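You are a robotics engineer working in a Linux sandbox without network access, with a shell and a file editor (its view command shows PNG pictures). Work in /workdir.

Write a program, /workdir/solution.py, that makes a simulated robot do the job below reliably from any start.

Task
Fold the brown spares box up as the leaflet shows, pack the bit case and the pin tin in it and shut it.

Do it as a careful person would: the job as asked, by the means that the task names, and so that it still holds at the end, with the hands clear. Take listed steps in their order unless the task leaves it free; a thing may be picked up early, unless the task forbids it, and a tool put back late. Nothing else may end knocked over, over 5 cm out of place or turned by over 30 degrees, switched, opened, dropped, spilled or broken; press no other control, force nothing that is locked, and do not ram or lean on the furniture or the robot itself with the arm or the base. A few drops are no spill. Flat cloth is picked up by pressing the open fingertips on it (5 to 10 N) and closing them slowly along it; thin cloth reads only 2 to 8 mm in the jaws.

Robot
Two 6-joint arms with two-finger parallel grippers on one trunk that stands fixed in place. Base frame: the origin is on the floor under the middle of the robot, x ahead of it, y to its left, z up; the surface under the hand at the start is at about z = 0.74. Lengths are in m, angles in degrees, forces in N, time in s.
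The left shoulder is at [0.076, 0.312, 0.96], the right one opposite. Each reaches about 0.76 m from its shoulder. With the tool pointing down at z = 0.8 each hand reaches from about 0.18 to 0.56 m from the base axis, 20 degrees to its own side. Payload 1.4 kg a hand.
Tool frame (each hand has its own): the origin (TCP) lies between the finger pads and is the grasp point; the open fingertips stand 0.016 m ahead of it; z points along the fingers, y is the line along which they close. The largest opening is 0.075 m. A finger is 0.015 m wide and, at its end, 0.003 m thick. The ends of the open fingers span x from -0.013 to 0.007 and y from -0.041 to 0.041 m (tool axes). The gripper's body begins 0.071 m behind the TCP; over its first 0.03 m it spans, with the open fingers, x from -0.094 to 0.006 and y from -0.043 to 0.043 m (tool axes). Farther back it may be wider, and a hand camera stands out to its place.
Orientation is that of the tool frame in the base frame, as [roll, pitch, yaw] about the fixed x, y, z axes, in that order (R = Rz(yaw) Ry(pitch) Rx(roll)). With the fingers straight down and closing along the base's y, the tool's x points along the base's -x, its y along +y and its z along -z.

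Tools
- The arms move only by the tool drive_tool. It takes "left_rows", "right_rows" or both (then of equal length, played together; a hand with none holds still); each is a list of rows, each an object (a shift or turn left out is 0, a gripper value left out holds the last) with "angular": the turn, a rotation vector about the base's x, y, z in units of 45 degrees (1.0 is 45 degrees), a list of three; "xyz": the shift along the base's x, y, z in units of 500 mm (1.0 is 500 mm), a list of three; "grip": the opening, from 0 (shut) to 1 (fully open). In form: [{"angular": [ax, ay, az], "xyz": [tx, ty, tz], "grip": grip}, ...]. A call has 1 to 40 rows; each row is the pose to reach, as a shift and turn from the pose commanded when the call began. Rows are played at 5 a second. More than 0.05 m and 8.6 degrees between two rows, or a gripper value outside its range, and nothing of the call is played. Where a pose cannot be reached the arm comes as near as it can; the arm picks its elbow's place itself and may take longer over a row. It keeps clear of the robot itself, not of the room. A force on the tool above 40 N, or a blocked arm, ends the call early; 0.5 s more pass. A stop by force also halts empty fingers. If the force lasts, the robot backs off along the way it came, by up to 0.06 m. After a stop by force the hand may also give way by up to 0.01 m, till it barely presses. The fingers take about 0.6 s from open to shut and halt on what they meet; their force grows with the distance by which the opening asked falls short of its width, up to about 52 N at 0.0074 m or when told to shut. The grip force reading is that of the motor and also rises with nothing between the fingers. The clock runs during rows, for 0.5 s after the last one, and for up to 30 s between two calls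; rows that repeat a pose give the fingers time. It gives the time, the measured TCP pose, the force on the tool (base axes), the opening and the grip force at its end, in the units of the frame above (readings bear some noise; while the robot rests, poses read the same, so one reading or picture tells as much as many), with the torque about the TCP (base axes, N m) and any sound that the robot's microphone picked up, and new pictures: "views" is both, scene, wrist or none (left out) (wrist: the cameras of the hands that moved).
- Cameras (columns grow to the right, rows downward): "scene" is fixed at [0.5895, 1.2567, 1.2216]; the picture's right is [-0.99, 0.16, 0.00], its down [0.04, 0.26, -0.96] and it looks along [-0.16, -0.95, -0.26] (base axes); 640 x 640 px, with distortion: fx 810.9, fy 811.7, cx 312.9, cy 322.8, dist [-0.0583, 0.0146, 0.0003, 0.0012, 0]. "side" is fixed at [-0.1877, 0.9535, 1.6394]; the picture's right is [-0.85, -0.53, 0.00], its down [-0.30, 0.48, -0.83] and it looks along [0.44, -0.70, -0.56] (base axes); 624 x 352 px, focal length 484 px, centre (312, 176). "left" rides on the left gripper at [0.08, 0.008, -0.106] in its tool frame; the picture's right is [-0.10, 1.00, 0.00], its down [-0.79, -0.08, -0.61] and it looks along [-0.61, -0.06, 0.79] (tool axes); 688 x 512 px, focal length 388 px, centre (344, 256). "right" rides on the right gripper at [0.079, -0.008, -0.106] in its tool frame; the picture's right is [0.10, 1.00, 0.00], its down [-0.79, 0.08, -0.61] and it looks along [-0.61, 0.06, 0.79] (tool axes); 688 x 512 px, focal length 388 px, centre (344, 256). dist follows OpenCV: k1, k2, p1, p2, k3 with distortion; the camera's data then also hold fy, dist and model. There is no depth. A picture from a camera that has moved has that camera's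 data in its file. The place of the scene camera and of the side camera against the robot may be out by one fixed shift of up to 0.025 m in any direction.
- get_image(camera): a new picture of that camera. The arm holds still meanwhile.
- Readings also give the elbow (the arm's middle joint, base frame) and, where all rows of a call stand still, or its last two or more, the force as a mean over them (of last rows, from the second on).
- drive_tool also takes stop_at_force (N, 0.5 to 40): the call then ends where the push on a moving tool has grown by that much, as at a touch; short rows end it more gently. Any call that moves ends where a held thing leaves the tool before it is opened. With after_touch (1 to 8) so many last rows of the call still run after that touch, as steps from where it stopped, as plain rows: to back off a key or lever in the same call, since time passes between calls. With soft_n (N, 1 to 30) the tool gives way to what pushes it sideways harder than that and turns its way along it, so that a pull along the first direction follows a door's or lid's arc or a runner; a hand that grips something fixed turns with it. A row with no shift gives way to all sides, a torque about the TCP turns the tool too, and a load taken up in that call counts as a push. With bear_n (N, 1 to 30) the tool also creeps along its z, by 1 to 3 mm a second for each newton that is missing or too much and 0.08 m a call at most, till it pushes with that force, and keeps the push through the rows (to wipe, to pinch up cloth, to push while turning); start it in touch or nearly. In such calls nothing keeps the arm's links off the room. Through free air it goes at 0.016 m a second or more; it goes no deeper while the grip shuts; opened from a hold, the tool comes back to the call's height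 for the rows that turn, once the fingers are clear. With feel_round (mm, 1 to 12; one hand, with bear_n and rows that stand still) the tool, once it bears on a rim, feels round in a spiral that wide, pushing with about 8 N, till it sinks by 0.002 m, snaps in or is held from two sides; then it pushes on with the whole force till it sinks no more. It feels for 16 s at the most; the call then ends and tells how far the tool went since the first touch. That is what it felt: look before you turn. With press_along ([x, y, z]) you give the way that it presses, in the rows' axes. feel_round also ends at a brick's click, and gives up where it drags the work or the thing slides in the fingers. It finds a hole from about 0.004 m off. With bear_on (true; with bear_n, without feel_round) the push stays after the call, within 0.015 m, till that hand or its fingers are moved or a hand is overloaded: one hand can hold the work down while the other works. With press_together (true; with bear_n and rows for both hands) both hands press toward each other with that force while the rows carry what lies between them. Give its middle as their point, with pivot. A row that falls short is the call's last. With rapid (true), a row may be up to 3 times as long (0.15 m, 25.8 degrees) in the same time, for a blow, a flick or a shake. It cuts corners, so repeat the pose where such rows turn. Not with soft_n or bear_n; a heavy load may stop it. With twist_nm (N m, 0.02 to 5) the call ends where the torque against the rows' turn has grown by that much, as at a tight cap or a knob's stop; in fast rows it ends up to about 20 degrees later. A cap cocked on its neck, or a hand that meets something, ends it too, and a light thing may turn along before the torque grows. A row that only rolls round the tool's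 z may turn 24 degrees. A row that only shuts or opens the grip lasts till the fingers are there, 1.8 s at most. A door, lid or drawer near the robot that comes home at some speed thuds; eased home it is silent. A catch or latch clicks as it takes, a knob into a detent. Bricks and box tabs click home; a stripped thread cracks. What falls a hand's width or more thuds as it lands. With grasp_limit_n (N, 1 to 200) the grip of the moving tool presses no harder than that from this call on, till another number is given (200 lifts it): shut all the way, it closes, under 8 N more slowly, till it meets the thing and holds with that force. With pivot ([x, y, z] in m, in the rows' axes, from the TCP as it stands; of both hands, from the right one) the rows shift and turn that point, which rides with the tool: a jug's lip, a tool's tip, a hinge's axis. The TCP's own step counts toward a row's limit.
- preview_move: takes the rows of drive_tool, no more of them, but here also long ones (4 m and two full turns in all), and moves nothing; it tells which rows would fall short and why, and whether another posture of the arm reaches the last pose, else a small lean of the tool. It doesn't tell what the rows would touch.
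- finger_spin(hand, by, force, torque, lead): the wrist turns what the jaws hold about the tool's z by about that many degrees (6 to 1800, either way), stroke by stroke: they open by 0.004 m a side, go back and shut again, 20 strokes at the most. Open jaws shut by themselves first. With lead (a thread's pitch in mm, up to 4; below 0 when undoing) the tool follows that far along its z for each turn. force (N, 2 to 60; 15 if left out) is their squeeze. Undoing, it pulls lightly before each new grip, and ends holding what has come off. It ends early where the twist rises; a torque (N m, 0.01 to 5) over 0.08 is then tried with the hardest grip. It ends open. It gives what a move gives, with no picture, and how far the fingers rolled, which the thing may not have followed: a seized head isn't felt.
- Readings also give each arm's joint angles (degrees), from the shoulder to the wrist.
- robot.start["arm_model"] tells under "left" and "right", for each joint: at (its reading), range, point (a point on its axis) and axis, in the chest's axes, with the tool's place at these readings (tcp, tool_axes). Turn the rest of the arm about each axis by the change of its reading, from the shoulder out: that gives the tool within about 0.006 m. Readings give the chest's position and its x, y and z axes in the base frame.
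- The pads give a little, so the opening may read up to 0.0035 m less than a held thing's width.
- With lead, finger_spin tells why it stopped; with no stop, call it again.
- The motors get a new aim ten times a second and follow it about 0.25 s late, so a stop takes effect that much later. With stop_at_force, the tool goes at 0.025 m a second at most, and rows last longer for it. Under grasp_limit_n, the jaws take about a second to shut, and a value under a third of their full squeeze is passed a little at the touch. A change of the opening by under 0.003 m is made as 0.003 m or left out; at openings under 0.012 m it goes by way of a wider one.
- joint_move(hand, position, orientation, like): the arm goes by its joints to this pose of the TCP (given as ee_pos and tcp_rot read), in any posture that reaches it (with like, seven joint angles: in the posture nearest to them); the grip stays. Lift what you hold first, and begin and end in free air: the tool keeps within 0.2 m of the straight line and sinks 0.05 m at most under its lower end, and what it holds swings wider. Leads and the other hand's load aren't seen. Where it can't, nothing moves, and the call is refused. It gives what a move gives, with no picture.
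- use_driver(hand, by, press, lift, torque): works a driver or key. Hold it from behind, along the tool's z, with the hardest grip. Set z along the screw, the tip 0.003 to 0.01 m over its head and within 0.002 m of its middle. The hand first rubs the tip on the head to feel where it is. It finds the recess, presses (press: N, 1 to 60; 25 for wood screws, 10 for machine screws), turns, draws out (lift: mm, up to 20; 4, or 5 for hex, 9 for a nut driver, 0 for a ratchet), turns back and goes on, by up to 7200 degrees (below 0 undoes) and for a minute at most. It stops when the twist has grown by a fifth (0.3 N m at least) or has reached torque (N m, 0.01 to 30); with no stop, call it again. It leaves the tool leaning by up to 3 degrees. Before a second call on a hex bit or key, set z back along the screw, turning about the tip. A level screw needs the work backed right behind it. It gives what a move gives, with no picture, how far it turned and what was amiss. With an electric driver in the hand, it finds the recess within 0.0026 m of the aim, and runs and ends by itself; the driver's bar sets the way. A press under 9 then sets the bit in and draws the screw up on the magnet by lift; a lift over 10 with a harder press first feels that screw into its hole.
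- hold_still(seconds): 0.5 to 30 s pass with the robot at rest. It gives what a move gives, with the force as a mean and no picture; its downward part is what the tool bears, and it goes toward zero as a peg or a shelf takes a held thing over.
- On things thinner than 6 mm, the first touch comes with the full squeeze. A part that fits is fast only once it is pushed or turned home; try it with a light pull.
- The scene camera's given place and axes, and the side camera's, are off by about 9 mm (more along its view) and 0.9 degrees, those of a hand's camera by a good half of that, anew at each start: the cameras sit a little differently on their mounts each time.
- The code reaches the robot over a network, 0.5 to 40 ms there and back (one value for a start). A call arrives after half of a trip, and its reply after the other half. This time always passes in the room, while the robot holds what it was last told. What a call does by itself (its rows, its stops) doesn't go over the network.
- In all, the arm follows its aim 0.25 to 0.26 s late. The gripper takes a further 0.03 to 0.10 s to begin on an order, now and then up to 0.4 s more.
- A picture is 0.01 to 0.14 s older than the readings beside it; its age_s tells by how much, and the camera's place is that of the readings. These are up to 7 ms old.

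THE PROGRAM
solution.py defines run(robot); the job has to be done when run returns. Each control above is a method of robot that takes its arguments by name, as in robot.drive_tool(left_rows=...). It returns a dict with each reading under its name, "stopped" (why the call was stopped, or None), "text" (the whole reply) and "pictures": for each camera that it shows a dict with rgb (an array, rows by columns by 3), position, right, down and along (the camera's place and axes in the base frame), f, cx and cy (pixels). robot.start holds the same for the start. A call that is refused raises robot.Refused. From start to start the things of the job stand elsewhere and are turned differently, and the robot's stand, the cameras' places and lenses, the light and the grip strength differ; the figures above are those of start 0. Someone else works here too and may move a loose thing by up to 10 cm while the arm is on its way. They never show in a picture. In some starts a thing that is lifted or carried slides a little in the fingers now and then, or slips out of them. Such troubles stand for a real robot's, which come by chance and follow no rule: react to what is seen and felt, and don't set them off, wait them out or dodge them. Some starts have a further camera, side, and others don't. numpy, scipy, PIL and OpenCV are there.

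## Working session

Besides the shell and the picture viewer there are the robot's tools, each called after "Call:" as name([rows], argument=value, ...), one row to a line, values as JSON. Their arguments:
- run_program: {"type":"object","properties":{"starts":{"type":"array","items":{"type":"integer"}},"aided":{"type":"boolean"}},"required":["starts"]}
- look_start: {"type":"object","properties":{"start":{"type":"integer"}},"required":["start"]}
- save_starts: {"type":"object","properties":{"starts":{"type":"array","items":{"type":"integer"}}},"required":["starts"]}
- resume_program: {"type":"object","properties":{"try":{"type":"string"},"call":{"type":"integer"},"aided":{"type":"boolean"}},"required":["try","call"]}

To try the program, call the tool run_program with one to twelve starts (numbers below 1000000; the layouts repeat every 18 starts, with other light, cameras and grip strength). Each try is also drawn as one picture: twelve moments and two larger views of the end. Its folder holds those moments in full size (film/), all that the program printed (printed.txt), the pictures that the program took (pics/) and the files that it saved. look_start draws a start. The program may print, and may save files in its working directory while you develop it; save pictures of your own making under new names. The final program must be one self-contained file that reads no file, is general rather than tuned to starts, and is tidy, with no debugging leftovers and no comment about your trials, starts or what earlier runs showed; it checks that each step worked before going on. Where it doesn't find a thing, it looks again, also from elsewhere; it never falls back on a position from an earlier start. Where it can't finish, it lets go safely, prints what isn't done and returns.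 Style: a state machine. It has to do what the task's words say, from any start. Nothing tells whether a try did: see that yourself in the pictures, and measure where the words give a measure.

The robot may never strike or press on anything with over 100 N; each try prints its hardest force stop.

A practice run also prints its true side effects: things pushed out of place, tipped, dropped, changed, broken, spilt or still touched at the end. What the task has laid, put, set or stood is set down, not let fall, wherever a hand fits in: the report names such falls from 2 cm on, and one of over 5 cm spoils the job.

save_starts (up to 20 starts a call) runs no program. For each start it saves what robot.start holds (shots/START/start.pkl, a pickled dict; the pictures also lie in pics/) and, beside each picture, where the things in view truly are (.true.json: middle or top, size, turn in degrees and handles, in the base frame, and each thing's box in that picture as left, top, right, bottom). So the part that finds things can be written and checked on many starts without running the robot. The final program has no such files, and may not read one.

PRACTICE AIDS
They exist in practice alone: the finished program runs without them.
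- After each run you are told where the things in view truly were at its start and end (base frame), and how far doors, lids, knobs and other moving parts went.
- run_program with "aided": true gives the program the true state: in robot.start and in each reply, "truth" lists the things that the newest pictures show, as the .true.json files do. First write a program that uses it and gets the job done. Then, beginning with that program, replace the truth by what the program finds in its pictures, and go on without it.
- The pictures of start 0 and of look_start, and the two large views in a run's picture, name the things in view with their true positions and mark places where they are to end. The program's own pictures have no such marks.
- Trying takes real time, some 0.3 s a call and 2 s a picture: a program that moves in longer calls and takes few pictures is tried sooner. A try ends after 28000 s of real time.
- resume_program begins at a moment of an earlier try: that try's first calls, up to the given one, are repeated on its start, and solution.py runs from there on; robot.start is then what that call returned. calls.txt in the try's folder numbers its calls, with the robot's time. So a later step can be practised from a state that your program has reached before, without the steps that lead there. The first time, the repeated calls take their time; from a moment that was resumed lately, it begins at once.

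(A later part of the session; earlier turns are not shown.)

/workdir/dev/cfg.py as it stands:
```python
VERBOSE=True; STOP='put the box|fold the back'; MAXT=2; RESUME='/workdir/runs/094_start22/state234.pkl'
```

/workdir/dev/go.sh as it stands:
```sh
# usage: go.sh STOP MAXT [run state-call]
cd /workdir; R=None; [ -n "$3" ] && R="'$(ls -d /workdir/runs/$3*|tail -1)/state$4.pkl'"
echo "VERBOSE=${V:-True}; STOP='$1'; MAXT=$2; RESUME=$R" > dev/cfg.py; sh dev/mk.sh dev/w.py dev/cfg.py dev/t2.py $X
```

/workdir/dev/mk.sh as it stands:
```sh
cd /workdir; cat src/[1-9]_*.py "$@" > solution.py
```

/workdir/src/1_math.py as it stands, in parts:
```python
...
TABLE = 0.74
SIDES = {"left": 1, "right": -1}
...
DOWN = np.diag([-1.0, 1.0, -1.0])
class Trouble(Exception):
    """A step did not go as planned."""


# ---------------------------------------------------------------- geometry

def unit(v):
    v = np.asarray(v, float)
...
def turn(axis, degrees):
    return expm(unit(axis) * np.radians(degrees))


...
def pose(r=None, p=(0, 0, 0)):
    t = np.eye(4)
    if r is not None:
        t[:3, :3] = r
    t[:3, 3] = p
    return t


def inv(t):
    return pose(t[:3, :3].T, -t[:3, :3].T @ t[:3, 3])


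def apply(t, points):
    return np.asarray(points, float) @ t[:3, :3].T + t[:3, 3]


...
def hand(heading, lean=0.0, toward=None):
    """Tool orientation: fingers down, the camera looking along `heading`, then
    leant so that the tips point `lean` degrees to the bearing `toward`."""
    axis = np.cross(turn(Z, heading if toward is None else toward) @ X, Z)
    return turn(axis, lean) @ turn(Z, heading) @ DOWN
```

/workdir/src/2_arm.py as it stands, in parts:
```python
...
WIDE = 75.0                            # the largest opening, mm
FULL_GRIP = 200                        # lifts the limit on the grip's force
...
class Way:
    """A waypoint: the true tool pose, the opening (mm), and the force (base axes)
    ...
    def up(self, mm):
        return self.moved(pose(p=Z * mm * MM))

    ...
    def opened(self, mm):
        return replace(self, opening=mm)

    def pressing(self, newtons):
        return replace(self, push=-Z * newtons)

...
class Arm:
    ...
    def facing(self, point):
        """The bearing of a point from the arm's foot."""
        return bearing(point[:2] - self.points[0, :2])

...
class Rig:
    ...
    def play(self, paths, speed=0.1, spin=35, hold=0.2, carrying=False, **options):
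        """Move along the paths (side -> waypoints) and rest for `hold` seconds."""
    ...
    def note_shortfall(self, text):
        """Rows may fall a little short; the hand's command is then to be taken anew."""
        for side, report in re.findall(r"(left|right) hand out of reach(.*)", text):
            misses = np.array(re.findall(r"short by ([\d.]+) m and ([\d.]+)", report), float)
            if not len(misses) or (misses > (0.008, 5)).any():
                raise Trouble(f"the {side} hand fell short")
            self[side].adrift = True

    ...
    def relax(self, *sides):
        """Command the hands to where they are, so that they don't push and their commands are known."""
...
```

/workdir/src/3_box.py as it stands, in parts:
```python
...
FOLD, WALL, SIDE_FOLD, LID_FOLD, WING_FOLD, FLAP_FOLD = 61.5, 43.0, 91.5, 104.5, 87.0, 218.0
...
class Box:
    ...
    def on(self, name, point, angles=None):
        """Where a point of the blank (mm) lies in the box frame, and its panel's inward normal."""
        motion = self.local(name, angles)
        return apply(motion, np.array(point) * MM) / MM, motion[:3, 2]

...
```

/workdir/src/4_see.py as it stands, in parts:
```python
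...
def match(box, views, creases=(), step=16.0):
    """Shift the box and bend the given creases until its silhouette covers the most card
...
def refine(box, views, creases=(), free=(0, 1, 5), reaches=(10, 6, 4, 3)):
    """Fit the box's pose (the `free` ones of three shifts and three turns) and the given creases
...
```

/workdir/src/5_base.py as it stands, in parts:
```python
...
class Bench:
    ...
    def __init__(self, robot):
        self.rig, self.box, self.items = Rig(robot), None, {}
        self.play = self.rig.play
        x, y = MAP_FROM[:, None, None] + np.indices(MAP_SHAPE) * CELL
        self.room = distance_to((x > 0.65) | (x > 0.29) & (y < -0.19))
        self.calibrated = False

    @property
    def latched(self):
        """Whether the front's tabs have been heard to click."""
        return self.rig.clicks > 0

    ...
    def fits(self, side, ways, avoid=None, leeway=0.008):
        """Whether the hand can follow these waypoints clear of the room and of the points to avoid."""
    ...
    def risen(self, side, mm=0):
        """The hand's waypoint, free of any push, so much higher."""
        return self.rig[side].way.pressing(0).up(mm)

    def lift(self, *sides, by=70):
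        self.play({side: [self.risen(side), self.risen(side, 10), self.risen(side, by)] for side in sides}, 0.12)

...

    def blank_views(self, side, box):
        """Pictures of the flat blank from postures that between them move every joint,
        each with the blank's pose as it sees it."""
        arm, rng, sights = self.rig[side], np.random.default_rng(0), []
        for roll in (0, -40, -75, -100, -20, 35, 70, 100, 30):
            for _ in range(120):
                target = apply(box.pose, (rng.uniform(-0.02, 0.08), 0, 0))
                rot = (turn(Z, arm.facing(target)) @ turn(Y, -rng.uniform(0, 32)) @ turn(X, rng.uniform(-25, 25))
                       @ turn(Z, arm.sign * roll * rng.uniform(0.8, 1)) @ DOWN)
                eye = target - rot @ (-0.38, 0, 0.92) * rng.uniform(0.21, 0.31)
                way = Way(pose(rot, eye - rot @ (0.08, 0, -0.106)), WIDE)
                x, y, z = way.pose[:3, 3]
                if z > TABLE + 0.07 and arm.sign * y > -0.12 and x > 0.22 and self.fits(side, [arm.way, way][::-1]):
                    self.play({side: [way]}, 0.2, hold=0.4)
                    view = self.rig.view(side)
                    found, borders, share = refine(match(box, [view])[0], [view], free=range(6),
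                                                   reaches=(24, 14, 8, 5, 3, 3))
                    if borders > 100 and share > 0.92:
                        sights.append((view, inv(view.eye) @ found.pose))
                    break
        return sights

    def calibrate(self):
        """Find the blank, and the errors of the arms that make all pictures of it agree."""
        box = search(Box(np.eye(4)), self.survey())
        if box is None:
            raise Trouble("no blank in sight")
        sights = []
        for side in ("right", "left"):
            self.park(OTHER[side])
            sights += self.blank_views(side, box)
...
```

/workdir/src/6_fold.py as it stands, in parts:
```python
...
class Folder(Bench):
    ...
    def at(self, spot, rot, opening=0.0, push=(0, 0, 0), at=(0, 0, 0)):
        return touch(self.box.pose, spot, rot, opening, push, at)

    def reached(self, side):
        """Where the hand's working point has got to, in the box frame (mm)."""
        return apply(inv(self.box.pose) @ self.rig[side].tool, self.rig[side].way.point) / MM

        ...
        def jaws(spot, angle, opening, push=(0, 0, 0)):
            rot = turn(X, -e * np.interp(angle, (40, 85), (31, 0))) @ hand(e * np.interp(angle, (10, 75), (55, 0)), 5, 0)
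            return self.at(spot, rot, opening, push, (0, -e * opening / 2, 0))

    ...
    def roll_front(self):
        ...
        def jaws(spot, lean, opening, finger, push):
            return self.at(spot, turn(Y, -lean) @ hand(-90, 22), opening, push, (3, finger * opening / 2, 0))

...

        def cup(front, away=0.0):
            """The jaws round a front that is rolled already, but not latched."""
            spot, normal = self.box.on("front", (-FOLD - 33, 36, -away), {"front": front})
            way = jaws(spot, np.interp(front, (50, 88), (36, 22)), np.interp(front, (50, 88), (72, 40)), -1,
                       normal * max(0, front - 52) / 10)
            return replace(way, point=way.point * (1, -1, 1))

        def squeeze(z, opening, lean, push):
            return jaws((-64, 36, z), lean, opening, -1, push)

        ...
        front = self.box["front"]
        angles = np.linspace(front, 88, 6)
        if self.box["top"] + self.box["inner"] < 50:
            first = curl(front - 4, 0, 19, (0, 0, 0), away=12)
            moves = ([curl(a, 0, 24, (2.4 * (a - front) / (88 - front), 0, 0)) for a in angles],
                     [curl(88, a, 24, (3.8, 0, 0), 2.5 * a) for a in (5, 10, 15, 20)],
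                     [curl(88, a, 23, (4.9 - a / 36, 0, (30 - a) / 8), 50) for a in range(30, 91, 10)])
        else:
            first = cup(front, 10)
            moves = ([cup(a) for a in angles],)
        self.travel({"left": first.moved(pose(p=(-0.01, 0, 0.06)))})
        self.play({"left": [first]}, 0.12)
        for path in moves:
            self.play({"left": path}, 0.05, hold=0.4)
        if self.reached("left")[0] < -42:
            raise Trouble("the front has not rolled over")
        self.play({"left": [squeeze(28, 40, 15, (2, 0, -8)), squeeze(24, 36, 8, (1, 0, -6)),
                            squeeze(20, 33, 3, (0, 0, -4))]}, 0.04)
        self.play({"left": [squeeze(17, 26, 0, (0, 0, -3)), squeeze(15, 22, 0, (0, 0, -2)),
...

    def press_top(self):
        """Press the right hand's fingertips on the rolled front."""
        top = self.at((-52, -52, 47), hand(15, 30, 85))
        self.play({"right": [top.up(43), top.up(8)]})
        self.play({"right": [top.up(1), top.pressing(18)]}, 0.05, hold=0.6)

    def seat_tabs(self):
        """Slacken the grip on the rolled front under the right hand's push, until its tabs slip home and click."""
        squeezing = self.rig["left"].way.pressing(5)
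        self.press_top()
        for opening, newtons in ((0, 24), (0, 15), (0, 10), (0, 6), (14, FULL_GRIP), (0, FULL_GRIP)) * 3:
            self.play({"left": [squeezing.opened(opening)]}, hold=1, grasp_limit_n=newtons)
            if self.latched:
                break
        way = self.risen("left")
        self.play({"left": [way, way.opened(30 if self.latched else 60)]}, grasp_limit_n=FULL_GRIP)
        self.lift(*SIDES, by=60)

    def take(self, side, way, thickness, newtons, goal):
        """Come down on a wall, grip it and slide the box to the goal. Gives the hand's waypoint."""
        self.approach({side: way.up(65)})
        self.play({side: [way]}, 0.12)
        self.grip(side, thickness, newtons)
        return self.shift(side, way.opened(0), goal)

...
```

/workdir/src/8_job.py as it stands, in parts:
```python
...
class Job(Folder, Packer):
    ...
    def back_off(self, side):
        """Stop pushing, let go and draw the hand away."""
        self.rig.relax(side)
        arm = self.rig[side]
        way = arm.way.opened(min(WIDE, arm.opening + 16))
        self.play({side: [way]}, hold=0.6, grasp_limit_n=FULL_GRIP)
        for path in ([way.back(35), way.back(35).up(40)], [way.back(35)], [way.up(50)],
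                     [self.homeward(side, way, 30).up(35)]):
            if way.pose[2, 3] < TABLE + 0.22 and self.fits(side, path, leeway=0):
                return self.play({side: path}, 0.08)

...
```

Call:
resume_program(try="094_start22", call=234, aided=true)

```text
start 22: the program ran to its end; ended at 538 s after 41 calls; force stops 0; side effects: none; picture: runs/096_start22/film.png
truly, at the start (base frame, m): brown spares box middle [0.465, -0.073, 0.741], turned -85.0 degrees; bit case middle [0.621, -0.22, 0.749], turned -168.0 degrees; brown spares box inside top [0.466, -0.073, 0.743], turned -85.0 degrees; pin tin middle [0.529, 0.251, 0.749], turned -38.0 degrees; brown spares box left front ear middle [0.37, 0.031, 0.741], turned to -0.0 degrees (shut 90.0, open 0.0); brown spares box left side middle [0.454, 0.039, 0.741], turned to 0.0 degrees (shut 90.0, open 0.0); brown spares box inner wall middle [0.333, -0.085, 0.741], turned to 0.0 degrees (shut 90.0, open 0.0); brown spares box wall top middle [0.357, -0.083, 0.741], turned to -0.0 degrees (shut 90.0, open 0.0); brown spares box front wall middle [0.382, -0.081, 0.741], turned to -0.0 degrees (shut 90.0, open 0.0); brown spares box left back ear middle [0.537, 0.046, 0.741], turned to 0.0 degrees (shut 90.0, open 0.0); box leaflet middle [0.626, -0.512, 0.873], turned -91.0 degrees; brown spares box back wall middle [0.548, -0.066, 0.741], turned to -0.0 degrees (shut 90.0, open 0.0); brown spares box right front ear middle [0.39, -0.194, 0.741], turned to -0.0 degrees (shut 90.0, open 0.0); brown spares box left lid wing middle [0.619, 0.044, 0.741], turned to 0.0 degrees (shut 90.0, open 0.0); brown spares box right side middle [0.475, -0.186, 0.741], turned to 0.0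 degrees (shut 90.0, open 0.0); brown spares box lid middle [0.625, -0.059, 0.741], turned to -0.0 degrees (shut 90.0, open 0.0)
truly, at the end (base frame, m): brown spares box middle [0.401, 0.079, 0.741], turned -89.0 degrees; bit case middle [0.306, -0.251, 0.749], turned 111.0 degrees; brown spares box inside top [0.403, 0.08, 0.743], turned -89.0 degrees; pin tin middle [0.351, 0.37, 0.749], turned 13.0 degrees; brown spares box right side middle [0.403, -0.013, 0.763], turned to 88.3 degrees (shut 90.0, open 0.0); brown spares box left side middle [0.399, 0.172, 0.763], turned to 88.3 degrees (shut 90.0, open 0.0); brown spares box right back ear middle [0.461, 0.013, 0.764], turned to 89.4 degrees (shut 90.0, open 0.0); brown spares box wall top middle [0.343, 0.078, 0.786], turned to 72.9 degrees (shut 90.0, open 0.0); brown spares box left front ear middle [0.341, 0.143, 0.764], turned to 89.6 degrees (shut 90.0, open 0.0); brown spares box left back ear middle [0.457, 0.149, 0.764], turned to 90.8 degrees (shut 90.0, open 0.0); brown spares box inner wall middle [0.346, 0.078, 0.765], turned to 105.8 degrees (shut 90.0, open 0.0); brown spares box front wall middle [0.339, 0.078, 0.763], turned to 89.6 degrees (shut 90.0, open 0.0); brown spares box back wall middle [0.484, 0.081, 0.742], turned to 0.0 degrees (shut 90.0, open 0.0); brown spares box left lid wing middle [0.563, 0.186, 0.742], turned to 0.0 degrees (shut 90.0, open 0.0); brown spares box right lid wing middle [0.567, -0.02, 0.742], turned to 0.4 degrees (shut 90.0, open 0.0); brown spares box lid middle [0.562, 0.083, 0.742], turned to -0.1 degrees (shut 90.0, open 0.0)
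truly, parts that move: brown spares box left front ear turns from 90 (shut) to 0 (open) degrees: -0 at the start, -0 to 97.7 on the way, 89.6 at the end; brown spares box left side turns from 90 (shut) to 0 (open) degrees: 0 at the start, 0 to 88.6 on the way, 88.3 at the end; brown spares box inner wall turns from 90 (shut) to 0 (open) degrees: 0 at the start, 0 to 125.3 on the way, 105.8 at the end; brown spares box wall top turns from 90 (shut) to 0 (open) degrees: -0 at the start, -3.1 to 77.5 on the way, 72.9 at the end; brown spares box front wall turns from 90 (shut) to 0 (open) degrees: -0 at the start, -0 to 91.1 on the way, 89.6 at the end; brown spares box left back ear turns from 90 (shut) to 0 (open) degrees: 0 at the start, 0 to 91.4 on the way, 90.8 at the end; brown spares box back wall turns from 90 (shut) to 0 (open) degrees: -0 at the start, -0.8 to 0.4 on the way, 0 at the end; brown spares box right front ear turns from 90 (shut) to 0 (open) degrees: -0 at the start, -0 to 101.1 on the way, 87.2 at the end
calls 275 real 184 troubles 0 == #275 t=538 real=184 bc [ 308.5 -250.5] err[ 2.  -1.9] -0 pt [346.2 379. ] err[-0.2 11.2] 1
```

```bash
cd /workdir; cat runs/096*/log.txt | cut -c1-150 | grep -v refine
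```

```text
== #234 t=463 real=0 bc [ 308.5 -250.5] err[ 2.  -1.9] -0 pt [349.6 371.3] err[1.4 2.9] -0
roll the front over until its tabs click
  #235 r [ 15.1 -93.2  82.3] F[ 0 -1  1] w30.4/0  box[0 -2 0]
  #237 r [ 15.1 -92.8  18.5] F[-1  0 -1] w30.4/0  box[0 -2 0]
  #238 r [ 14.6 -93.   16.8] F[1 0 1] w2.0/51 rs=82 box[0 -0 0]
  #239 r [ 15.8 -96.8  16.8] F[1 1 0] w2.0/51  box[3 -3 -2]
  #240 r [ 13.4 -90.3  15.1] F[ 0 -2 10] w2.0/51 rs=87 box[-0 0 0]
  #242 t=474 saw [395.9  77. ] 0.5 box[-1 -2 -0] rs=91/87 front=48/52 
  #243 l [-44.4  35.1 120.7] F[ 1 -1  1] w73.4/0  box[-1 -2 -0]
  #244 l [-36.1  36.5  61.5] F[0 0 0] w73.4/0  box[-1 -2 -0]
  #245 l [-32.4  38.1  47.1] F[-5  0  0] w42.2/20 fw=70 iw=110 lfe=93 ls=84 wt=2 box[1 -2 -1]
  #246 l [-60.7  37.2  29.1] F[-3  1  8] w39.6/50 fw=86 iw=122 lfe=97 ls=88 rs=90 wt=-3 box[1 -2 -1]
  #247 l [-50.4  34.8  28.2] F[0 2 9] w38.4/44 iw=125 lfe=89 ls=85 box[1 -3 -1]
  #248 >> stopped in row 6 (left hand): the held thing left the tool; the commanded pose is now the measured one []
  #249 r [ 11.8 -93.5  16.9] F[0 0 1] w30.4/0 fw=91 iw=123 ls=88 wt=56 box[7 -1 1] t2
  #250 r [ 11.6 -95.5  84.7] F[1 1 0] w30.4/0  box[7 -1 1] t2
  #251 r [-53.  -51.1  55.2] F[0 0 0] w0.0/39  box[7 -1 1] t2
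  #252 r [-52.9 -54.5  45.6] F[ 1  1 18] w0.0/39  box[7 0 1] t2
  #253 l [-58.2  36.8  20.3] F[0 0 2] w8.4/27 iw=120 wt=59 box[7 0 1] t2
  #254 l [-58.2  36.7  20.2] F[ 1 -1  2] w8.6/16  box[6 0 1] t2
  #255 l [-58.1  36.9  20.2] F[ 0 -1  3] w8.8/11 wt=60 box[6 0 1] t2
  #256 l [-58.3  36.8  20.1] F[ 0 -1  1] w9.0/6 iw=118 box[6 0 1] t2
  #257 l [-56.6  36.5  20.1] F[ 1 -1  0] w14.2/1 fw=89 iw=106 rs=88 wt=64 box[6 0 1]
  #258 l [-58.6  36.2  19.5] F[1 1 1] w8.4/43 iw=113 wt=67 box[6 0 1] t1
  #259 l [-58.5  36.4  19.5] F[ 0 -1  1] w8.6/26  box[6 0 1] t1
  #260 l [-58.5  36.3  19.5] F[-1  1  2] w8.8/17  box[6 0 1] t1
  #261 l [-58.6  36.3  19.5] F[0 0 2] w9.0/11  box[6 0 1] t1
  #262 l [-58.6  36.3  19.5] F[0 0 0] w9.2/6  box[6 0 1] t1
  #263 l [-57.4  36.3  19.7] F[0 2 0] w14.4/1 iw=99 wt=71 box[5 0 1]
  #264 l [-58.8  36.4  19.4] F[0 1 2] w8.4/51 iw=109 box[6 0 1] t1
  #265 l [-58.4  37.   19.3] F[ 0 -1  2] w8.8/27  box[6 0 1] t1
  #266 l [-58.4  37.   19.3] F[1 0 1] w9.0/16  box[6 0 1] t1
  #267 l [-58.4  37.   19.3] F[ 0 -1  2] w9.0/11  box[6 0 1] t1
  #268 l [-58.4  37.   19.3] F[ 1 -1  1] w9.2/6  box[6 0 1] t1
  #269 l [-60.   37.8  18. ] F[0 0 1] w14.4/0 iw=104 wt=75 box[6 0 1]
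  #270 l [-59.7  37.6  18. ] F[0 0 0] w8.6/51 wt=76 box[5 0 1] t1
  #271 l [-55.2  34.7  22.1] F[ 0 -1  0] w59.6/0 iw=101 box[5 0 1]
  #272 l [-53.8  33.9  83.2] F[-1  0  0] w59.6/0 r [-53.6 -52.  105.1] F[ 0  0 -1] w0.0/40 iw=106 wt=73 box[5 0 1]
  #275 t=538 saw [400.9  80.4] 1.8 box[-0 -3 -0] front=90/90 top=85/73 inner=95/106 ls=87/88 rs=91/88 
== #275 t=538 real=184 bc [ 308.5 -250.5] err[ 2.  -1.9] -0 pt [346.2 379. ] err[-0.2 11.2] 1
```

```bash
cd /workdir; python3 - <<'E'
p='src/6_fold.py'; s=open(p).read()
old=s[s.index("        def cup(front"):s.index("        def squeeze(z")]
new='''        def cup(front, lean=36, opening=72, away=0.0):
            """The jaws round a front that is rolled already, but not latched."""
            spot, normal = self.box.on("front", (-FOLD - 37, 36, -away), {"front": front})
            way = jaws(spot, lean, opening, -1, normal * max(0, front - 52) / 10)
            return replace(way, point=way.point * (1, -1, 1))

'''
s=s.replace(old,new)
s=s.replace('''            first = cup(front, 10)
            moves = ([cup(a) for a in angles],)
''','''            first = cup(front, away=10)
            moves = ([cup(a) for a in angles], [cup(88, 36, 40), cup(88, 20, 42)])
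''')
old=s[s.index("    def press_top(self"):s.index("    def take(self")]
new='''    def seat_tabs(self):
        """Slacken the grip on the rolled front under the right hand's push, until its tabs slip home and click."""
        squeezing = self.rig["left"].way.pressing(5)
        top = self.at((self.reached("left")[0] + 9, -52, 47), hand(15, 30, 85))
        self.play({"right": [top.up(43), top.up(8)]})
        self.play({"right": [top.up(1), top.pressing(18)]}, 0.05, hold=0.6)
        for opening, newtons in ((0, 24), (0, 15), (0, 10), (0, 6), (14, FULL_GRIP), (0, FULL_GRIP)) * 3:
            self.play({"left": [squeezing.opened(opening)]}, hold=1, grasp_limit_n=newtons)
            if self.latched:
                break
        way = self.risen("left")
        self.play({"left": [way, way.opened(30 if self.latched else 60)]}, grasp_limit_n=FULL_GRIP)
        self.lift(*SIDES, by=60)

'''
s=s.replace(old,new); open(p,'w').write(s)
E
grep -n press_top src/*; V=True sh dev/go.sh 'put the box|fold the back' 2 094_start22 234
```

```text
(no output)
```

Call:
resume_program(try="094_start22", call=234, aided=true)

```text
start 22: the program ran to its end; ended at 510 s after 25 calls; force stops 0; side effects: none; picture: runs/097_start22/film.png
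truly, at the start (base frame, m): brown spares box middle [0.465, -0.073, 0.741], turned -85.0 degrees; bit case middle [0.621, -0.22, 0.749], turned -168.0 degrees; brown spares box inside top [0.466, -0.073, 0.743], turned -85.0 degrees; pin tin middle [0.529, 0.251, 0.749], turned -38.0 degrees; brown spares box left front ear middle [0.37, 0.031, 0.741], turned to -0.0 degrees (shut 90.0, open 0.0); brown spares box left side middle [0.454, 0.039, 0.741], turned to 0.0 degrees (shut 90.0, open 0.0); brown spares box inner wall middle [0.333, -0.085, 0.741], turned to 0.0 degrees (shut 90.0, open 0.0); brown spares box wall top middle [0.357, -0.083, 0.741], turned to -0.0 degrees (shut 90.0, open 0.0); brown spares box front wall middle [0.382, -0.081, 0.741], turned to -0.0 degrees (shut 90.0, open 0.0); brown spares box left back ear middle [0.537, 0.046, 0.741], turned to 0.0 degrees (shut 90.0, open 0.0); box leaflet middle [0.626, -0.512, 0.873], turned -91.0 degrees; brown spares box back wall middle [0.548, -0.066, 0.741], turned to -0.0 degrees (shut 90.0, open 0.0); brown spares box right front ear middle [0.39, -0.194, 0.741], turned to -0.0 degrees (shut 90.0, open 0.0); brown spares box left lid wing middle [0.619, 0.044, 0.741], turned to 0.0 degrees (shut 90.0, open 0.0); brown spares box right side middle [0.475, -0.186, 0.741], turned to 0.0 degrees (shut 90.0, open 0.0); brown spares box lid middle [0.625, -0.059, 0.741], turned to -0.0 degrees (shut 90.0, open 0.0)
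truly, at the end (base frame, m): brown spares box middle [0.4, 0.081, 0.742], turned -91.0 degrees; bit case middle [0.306, -0.251, 0.749], turned 111.0 degrees; brown spares box inside top [0.401, 0.081, 0.743], turned -91.0 degrees; pin tin middle [0.351, 0.37, 0.749], turned 13.0 degrees; brown spares box right side middle [0.399, -0.011, 0.763], turned to 88.6 degrees (shut 90.0, open 0.0); brown spares box left side middle [0.401, 0.173, 0.763], turned to 88.6 degrees (shut 90.0, open 0.0); brown spares box left front ear middle [0.342, 0.146, 0.764], turned to 89.5 degrees (shut 90.0, open 0.0); brown spares box right back ear middle [0.457, 0.012, 0.764], turned to 89.5 degrees (shut 90.0, open 0.0); brown spares box left back ear middle [0.458, 0.148, 0.764], turned to 91.0 degrees (shut 90.0, open 0.0); brown spares box wall top middle [0.341, 0.081, 0.785], turned to 80.9 degrees (shut 90.0, open 0.0); brown spares box inner wall middle [0.345, 0.081, 0.764], turned to 98.0 degrees (shut 90.0, open 0.0); brown spares box front wall middle [0.338, 0.081, 0.763], turned to 89.4 degrees (shut 90.0, open 0.0); brown spares box back wall middle [0.483, 0.08, 0.742], turned to -0.2 degrees (shut 90.0, open 0.0); brown spares box right lid wing middle [0.562, -0.024, 0.742], turned to 0.6 degrees (shut 90.0, open 0.0); brown spares box left lid wing middle [0.565, 0.182, 0.742], turned to 0.0 degrees (shut 90.0, open 0.0); brown spares box lid middle [0.561, 0.079, 0.742], turned to -0.1 degrees (shut 90.0, open 0.0)
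truly, parts that move: brown spares box left front ear turns from 90 (shut) to 0 (open) degrees: -0 at the start, -0 to 102.6 on the way, 89.5 at the end; brown spares box left side turns from 90 (shut) to 0 (open) degrees: 0 at the start, 0 to 88.6 on the way, 88.6 at the end; brown spares box inner wall turns from 90 (shut) to 0 (open) degrees: 0 at the start, 0 to 123.1 on the way, 98 at the end; brown spares box wall top turns from 90 (shut) to 0 (open) degrees: -0 at the start, -0 to 80.9 on the way, 80.9 at the end; brown spares box front wall turns from 90 (shut) to 0 (open) degrees: -0 at the start, -0 to 90.7 on the way, 89.4 at the end; brown spares box left back ear turns from 90 (shut) to 0 (open) degrees: 0 at the start, 0 to 91 on the way, 91 at the end; brown spares box back wall turns from 90 (shut) to 0 (open) degrees: -0 at the start, -0.9 to 0.3 on the way, -0.2 at the end; brown spares box right front ear turns from 90 (shut) to 0 (open) degrees: -0 at the start, -0 to 87.2 on the way, 87.2 at the end
calls 259 real 72 troubles 0 == #259 t=510 real=72 bc [ 308.5 -250.5] err[ 2.  -1.9] -0 pt [346.2 378.4] err[-0.4 10.6] 1
```

```bash
cd /workdir; cat runs/097*/log.txt | cut -c1-150 | grep -v refine
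```

```text
== #234 t=463 real=0 bc [ 308.5 -250.5] err[ 2.  -1.9] -0 pt [349.6 371.3] err[1.4 2.9] -0
roll the front over until its tabs click
  #235 r [ 16.1 -93.8  81. ] F[1 1 0] w30.4/0  box[0 -2 0]
  #237 r [ 15.5 -92.9  18.8] F[2 2 0] w30.4/0  box[0 -2 0]
  #238 r [ 15.7 -93.1  18.7] F[-1 -1  1] w2.0/51 rs=82 box[-1 -0 0]
  #239 r [ 16.2 -95.3  18.5] F[1 1 1] w2.0/51  box[1 -1 -1]
  #240 r [ 14.5 -89.1  17.1] F[-1  0 12] w2.0/51 rs=87 box[-2 2 1]
  #242 t=474 saw [394.3  79.4] 0.9 box[-2 -2 0] rs=93/87 front=47/52 
  #243 l [-48.   35.6 122.9] F[ 1 -1 -1] w73.4/0  box[-2 -2 0]
  #244 l [-39.3  37.   63.5] F[1 0 1] w73.4/0  box[-2 -2 0]
  #245 l [-6.7 39.  80.7] F[-3  0  0] w73.6/1 fw=83 iw=60 lfe=103 wt=37 box[0 -1 -2]
  #246 l [-19.3  40.5  55.7] F[-3  0  0] w43.0/1 fw=86 lfe=90 box[3 -0 -3] t1
  #247 l [-56.8  39.6  32.8] F[-3  2 14] w34.4/9 fw=90 iw=95 ls=81 wt=24 box[3 -0 -3]
  #248 l [-58.6  37.7  31. ] F[-1  5 16] w8.4/51 iw=123 ls=87 wt=53 box[4 -0 -3]
  #249 r [ 13.5 -94.5  16.5] F[0 1 1] w30.0/0 wt=57 box[4 -0 -2] t2
  #250 r [ 12.4 -96.2  86. ] F[-1 -1 -1] w30.0/0 iw=122 box[4 -0 -2] t2
  #251 r [-50.6 -50.1  56.2] F[0 0 1] w0.0/36  box[5 -0 -2] t2
  #252 r [-51.5 -54.2  46.2] F[ 0 -1 19] w0.0/36 wt=58 box[5 -0 -2] t2
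  #253 l [-59.2  36.8  30.2] F[-1  4 18] w8.4/28 iw=118 wt=61 box[5 -0 -2] t2
  #254 >> None ['heard: click, click']
  #254 l [-59.   36.5  28.5] F[ 0  3 15] w9.2/16 iw=100 ls=89 rs=89 wt=80 box[5 -0 -2] t1
  #255 l [-61.8  36.2  15.4] F[-1  0  0] w29.8/0 iw=98 box[5 -0 -2] t1
  #256 l [-63.9  36.   72.7] F[0 0 0] w29.8/0 r [-51.9 -51.5 105.7] F[-1  0  0] w0.0/36  box[5 -0 -2]
  #259 t=510 saw [400.   81.8] -0.1 box[-0 -2 -1] front=90/89 top=85/81 inner=95/98 ls=89/89 rs=91/89 
== #259 t=510 real=72 bc [ 308.5 -250.5] err[ 2.  -1.9] -0 pt [346.2 378.4] err[-0.4 10.6] 1
```

```bash
cd /workdir; python3 - <<'E'
p='src/1_math.py'; s=open(p).read()
s=s.replace('''    """A step did not go as planned."""
''','''    """A step did not go as planned."""


class Shortfall(Trouble):
    """A hand has not got as far as it was sent."""
''',1); open(p,'w').write(s)
p='src/2_arm.py'; s=open(p).read()
s=s.replace('raise Trouble(f"the {side} hand fell short")','raise Shortfall(f"the {side} hand fell short")'); open(p,'w').write(s)
p='src/5_base.py'; s=open(p).read()
old=s[s.index("    def blank_views(self"):s.index("    def calibrate(self")]
new='''    def posture(self, side, box, roll, rng):
        """A waypoint, drawn at random, from which the hand sees the blank with its wrist rolled about so far."""
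        arm = self.rig[side]
        for _ in range(120):
            target = apply(box.pose, (rng.uniform(-0.02, 0.08), 0, 0))
            rot = (turn(Z, arm.facing(target)) @ turn(Y, -rng.uniform(0, 32)) @ turn(X, rng.uniform(-25, 25))
                   @ turn(Z, arm.sign * roll * rng.uniform(0.8, 1)) @ DOWN)
            eye = target - rot @ (-0.38, 0, 0.92) * rng.uniform(0.21, 0.31)
            way = Way(pose(rot, eye - rot @ (0.08, 0, -0.106)), WIDE)
            x, y, z = way.pose[:3, 3]
            if z > TABLE + 0.07 and arm.sign * y > -0.12 and x > 0.22 and self.fits(side, [way, arm.way]):
                return way

    def blank_views(self, side, box):
        """Pictures of the flat blank from postures that between them move every joint,
        each with the blank's pose as it sees it."""
        sights = []
        for roll in (0, -40, -75, -100, -20, 35, 70, 100, 30):
            if way := self.posture(side, box, roll, self.rng):
                try:
                    self.play({side: [way]}, 0.2, hold=0.4)
                except Shortfall:
                    self.rig.relax(side)
                view = self.rig.view(side)
                found, borders, share = refine(match(box, [view])[0], [view], free=range(6),
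                                               reaches=(24, 14, 8, 5, 3, 3))
                if borders > 100 and share > 0.92:
                    sights.append((view, inv(view.eye) @ found.pose))
        return sights

'''
new=new.replace("def posture(self, side, box, roll, rng):","def posture(self, side, box, roll):").replace("arm = self.rig[side]\n        for _ in range(120)","arm, rng = self.rig[side], self.rng\n        for _ in range(120)").replace("self.posture(side, box, roll, self.rng)","self.posture(side, box, roll)")
s=s.replace(old,new).replace("        self.calibrated = False\n","        self.calibrated, self.rng = False, np.random.default_rng(0)\n",1)
open(p,'w').write(s)
E
python3 dev/dry2.py q 14 2>&1 | tail -3; V=False sh dev/go.sh '' 8
```

```text
14  move the pin tin out of  carry left [350. 370.] 14  vias 2 t38 cpu0.4
STUCK roll the front over until its tabs click
```

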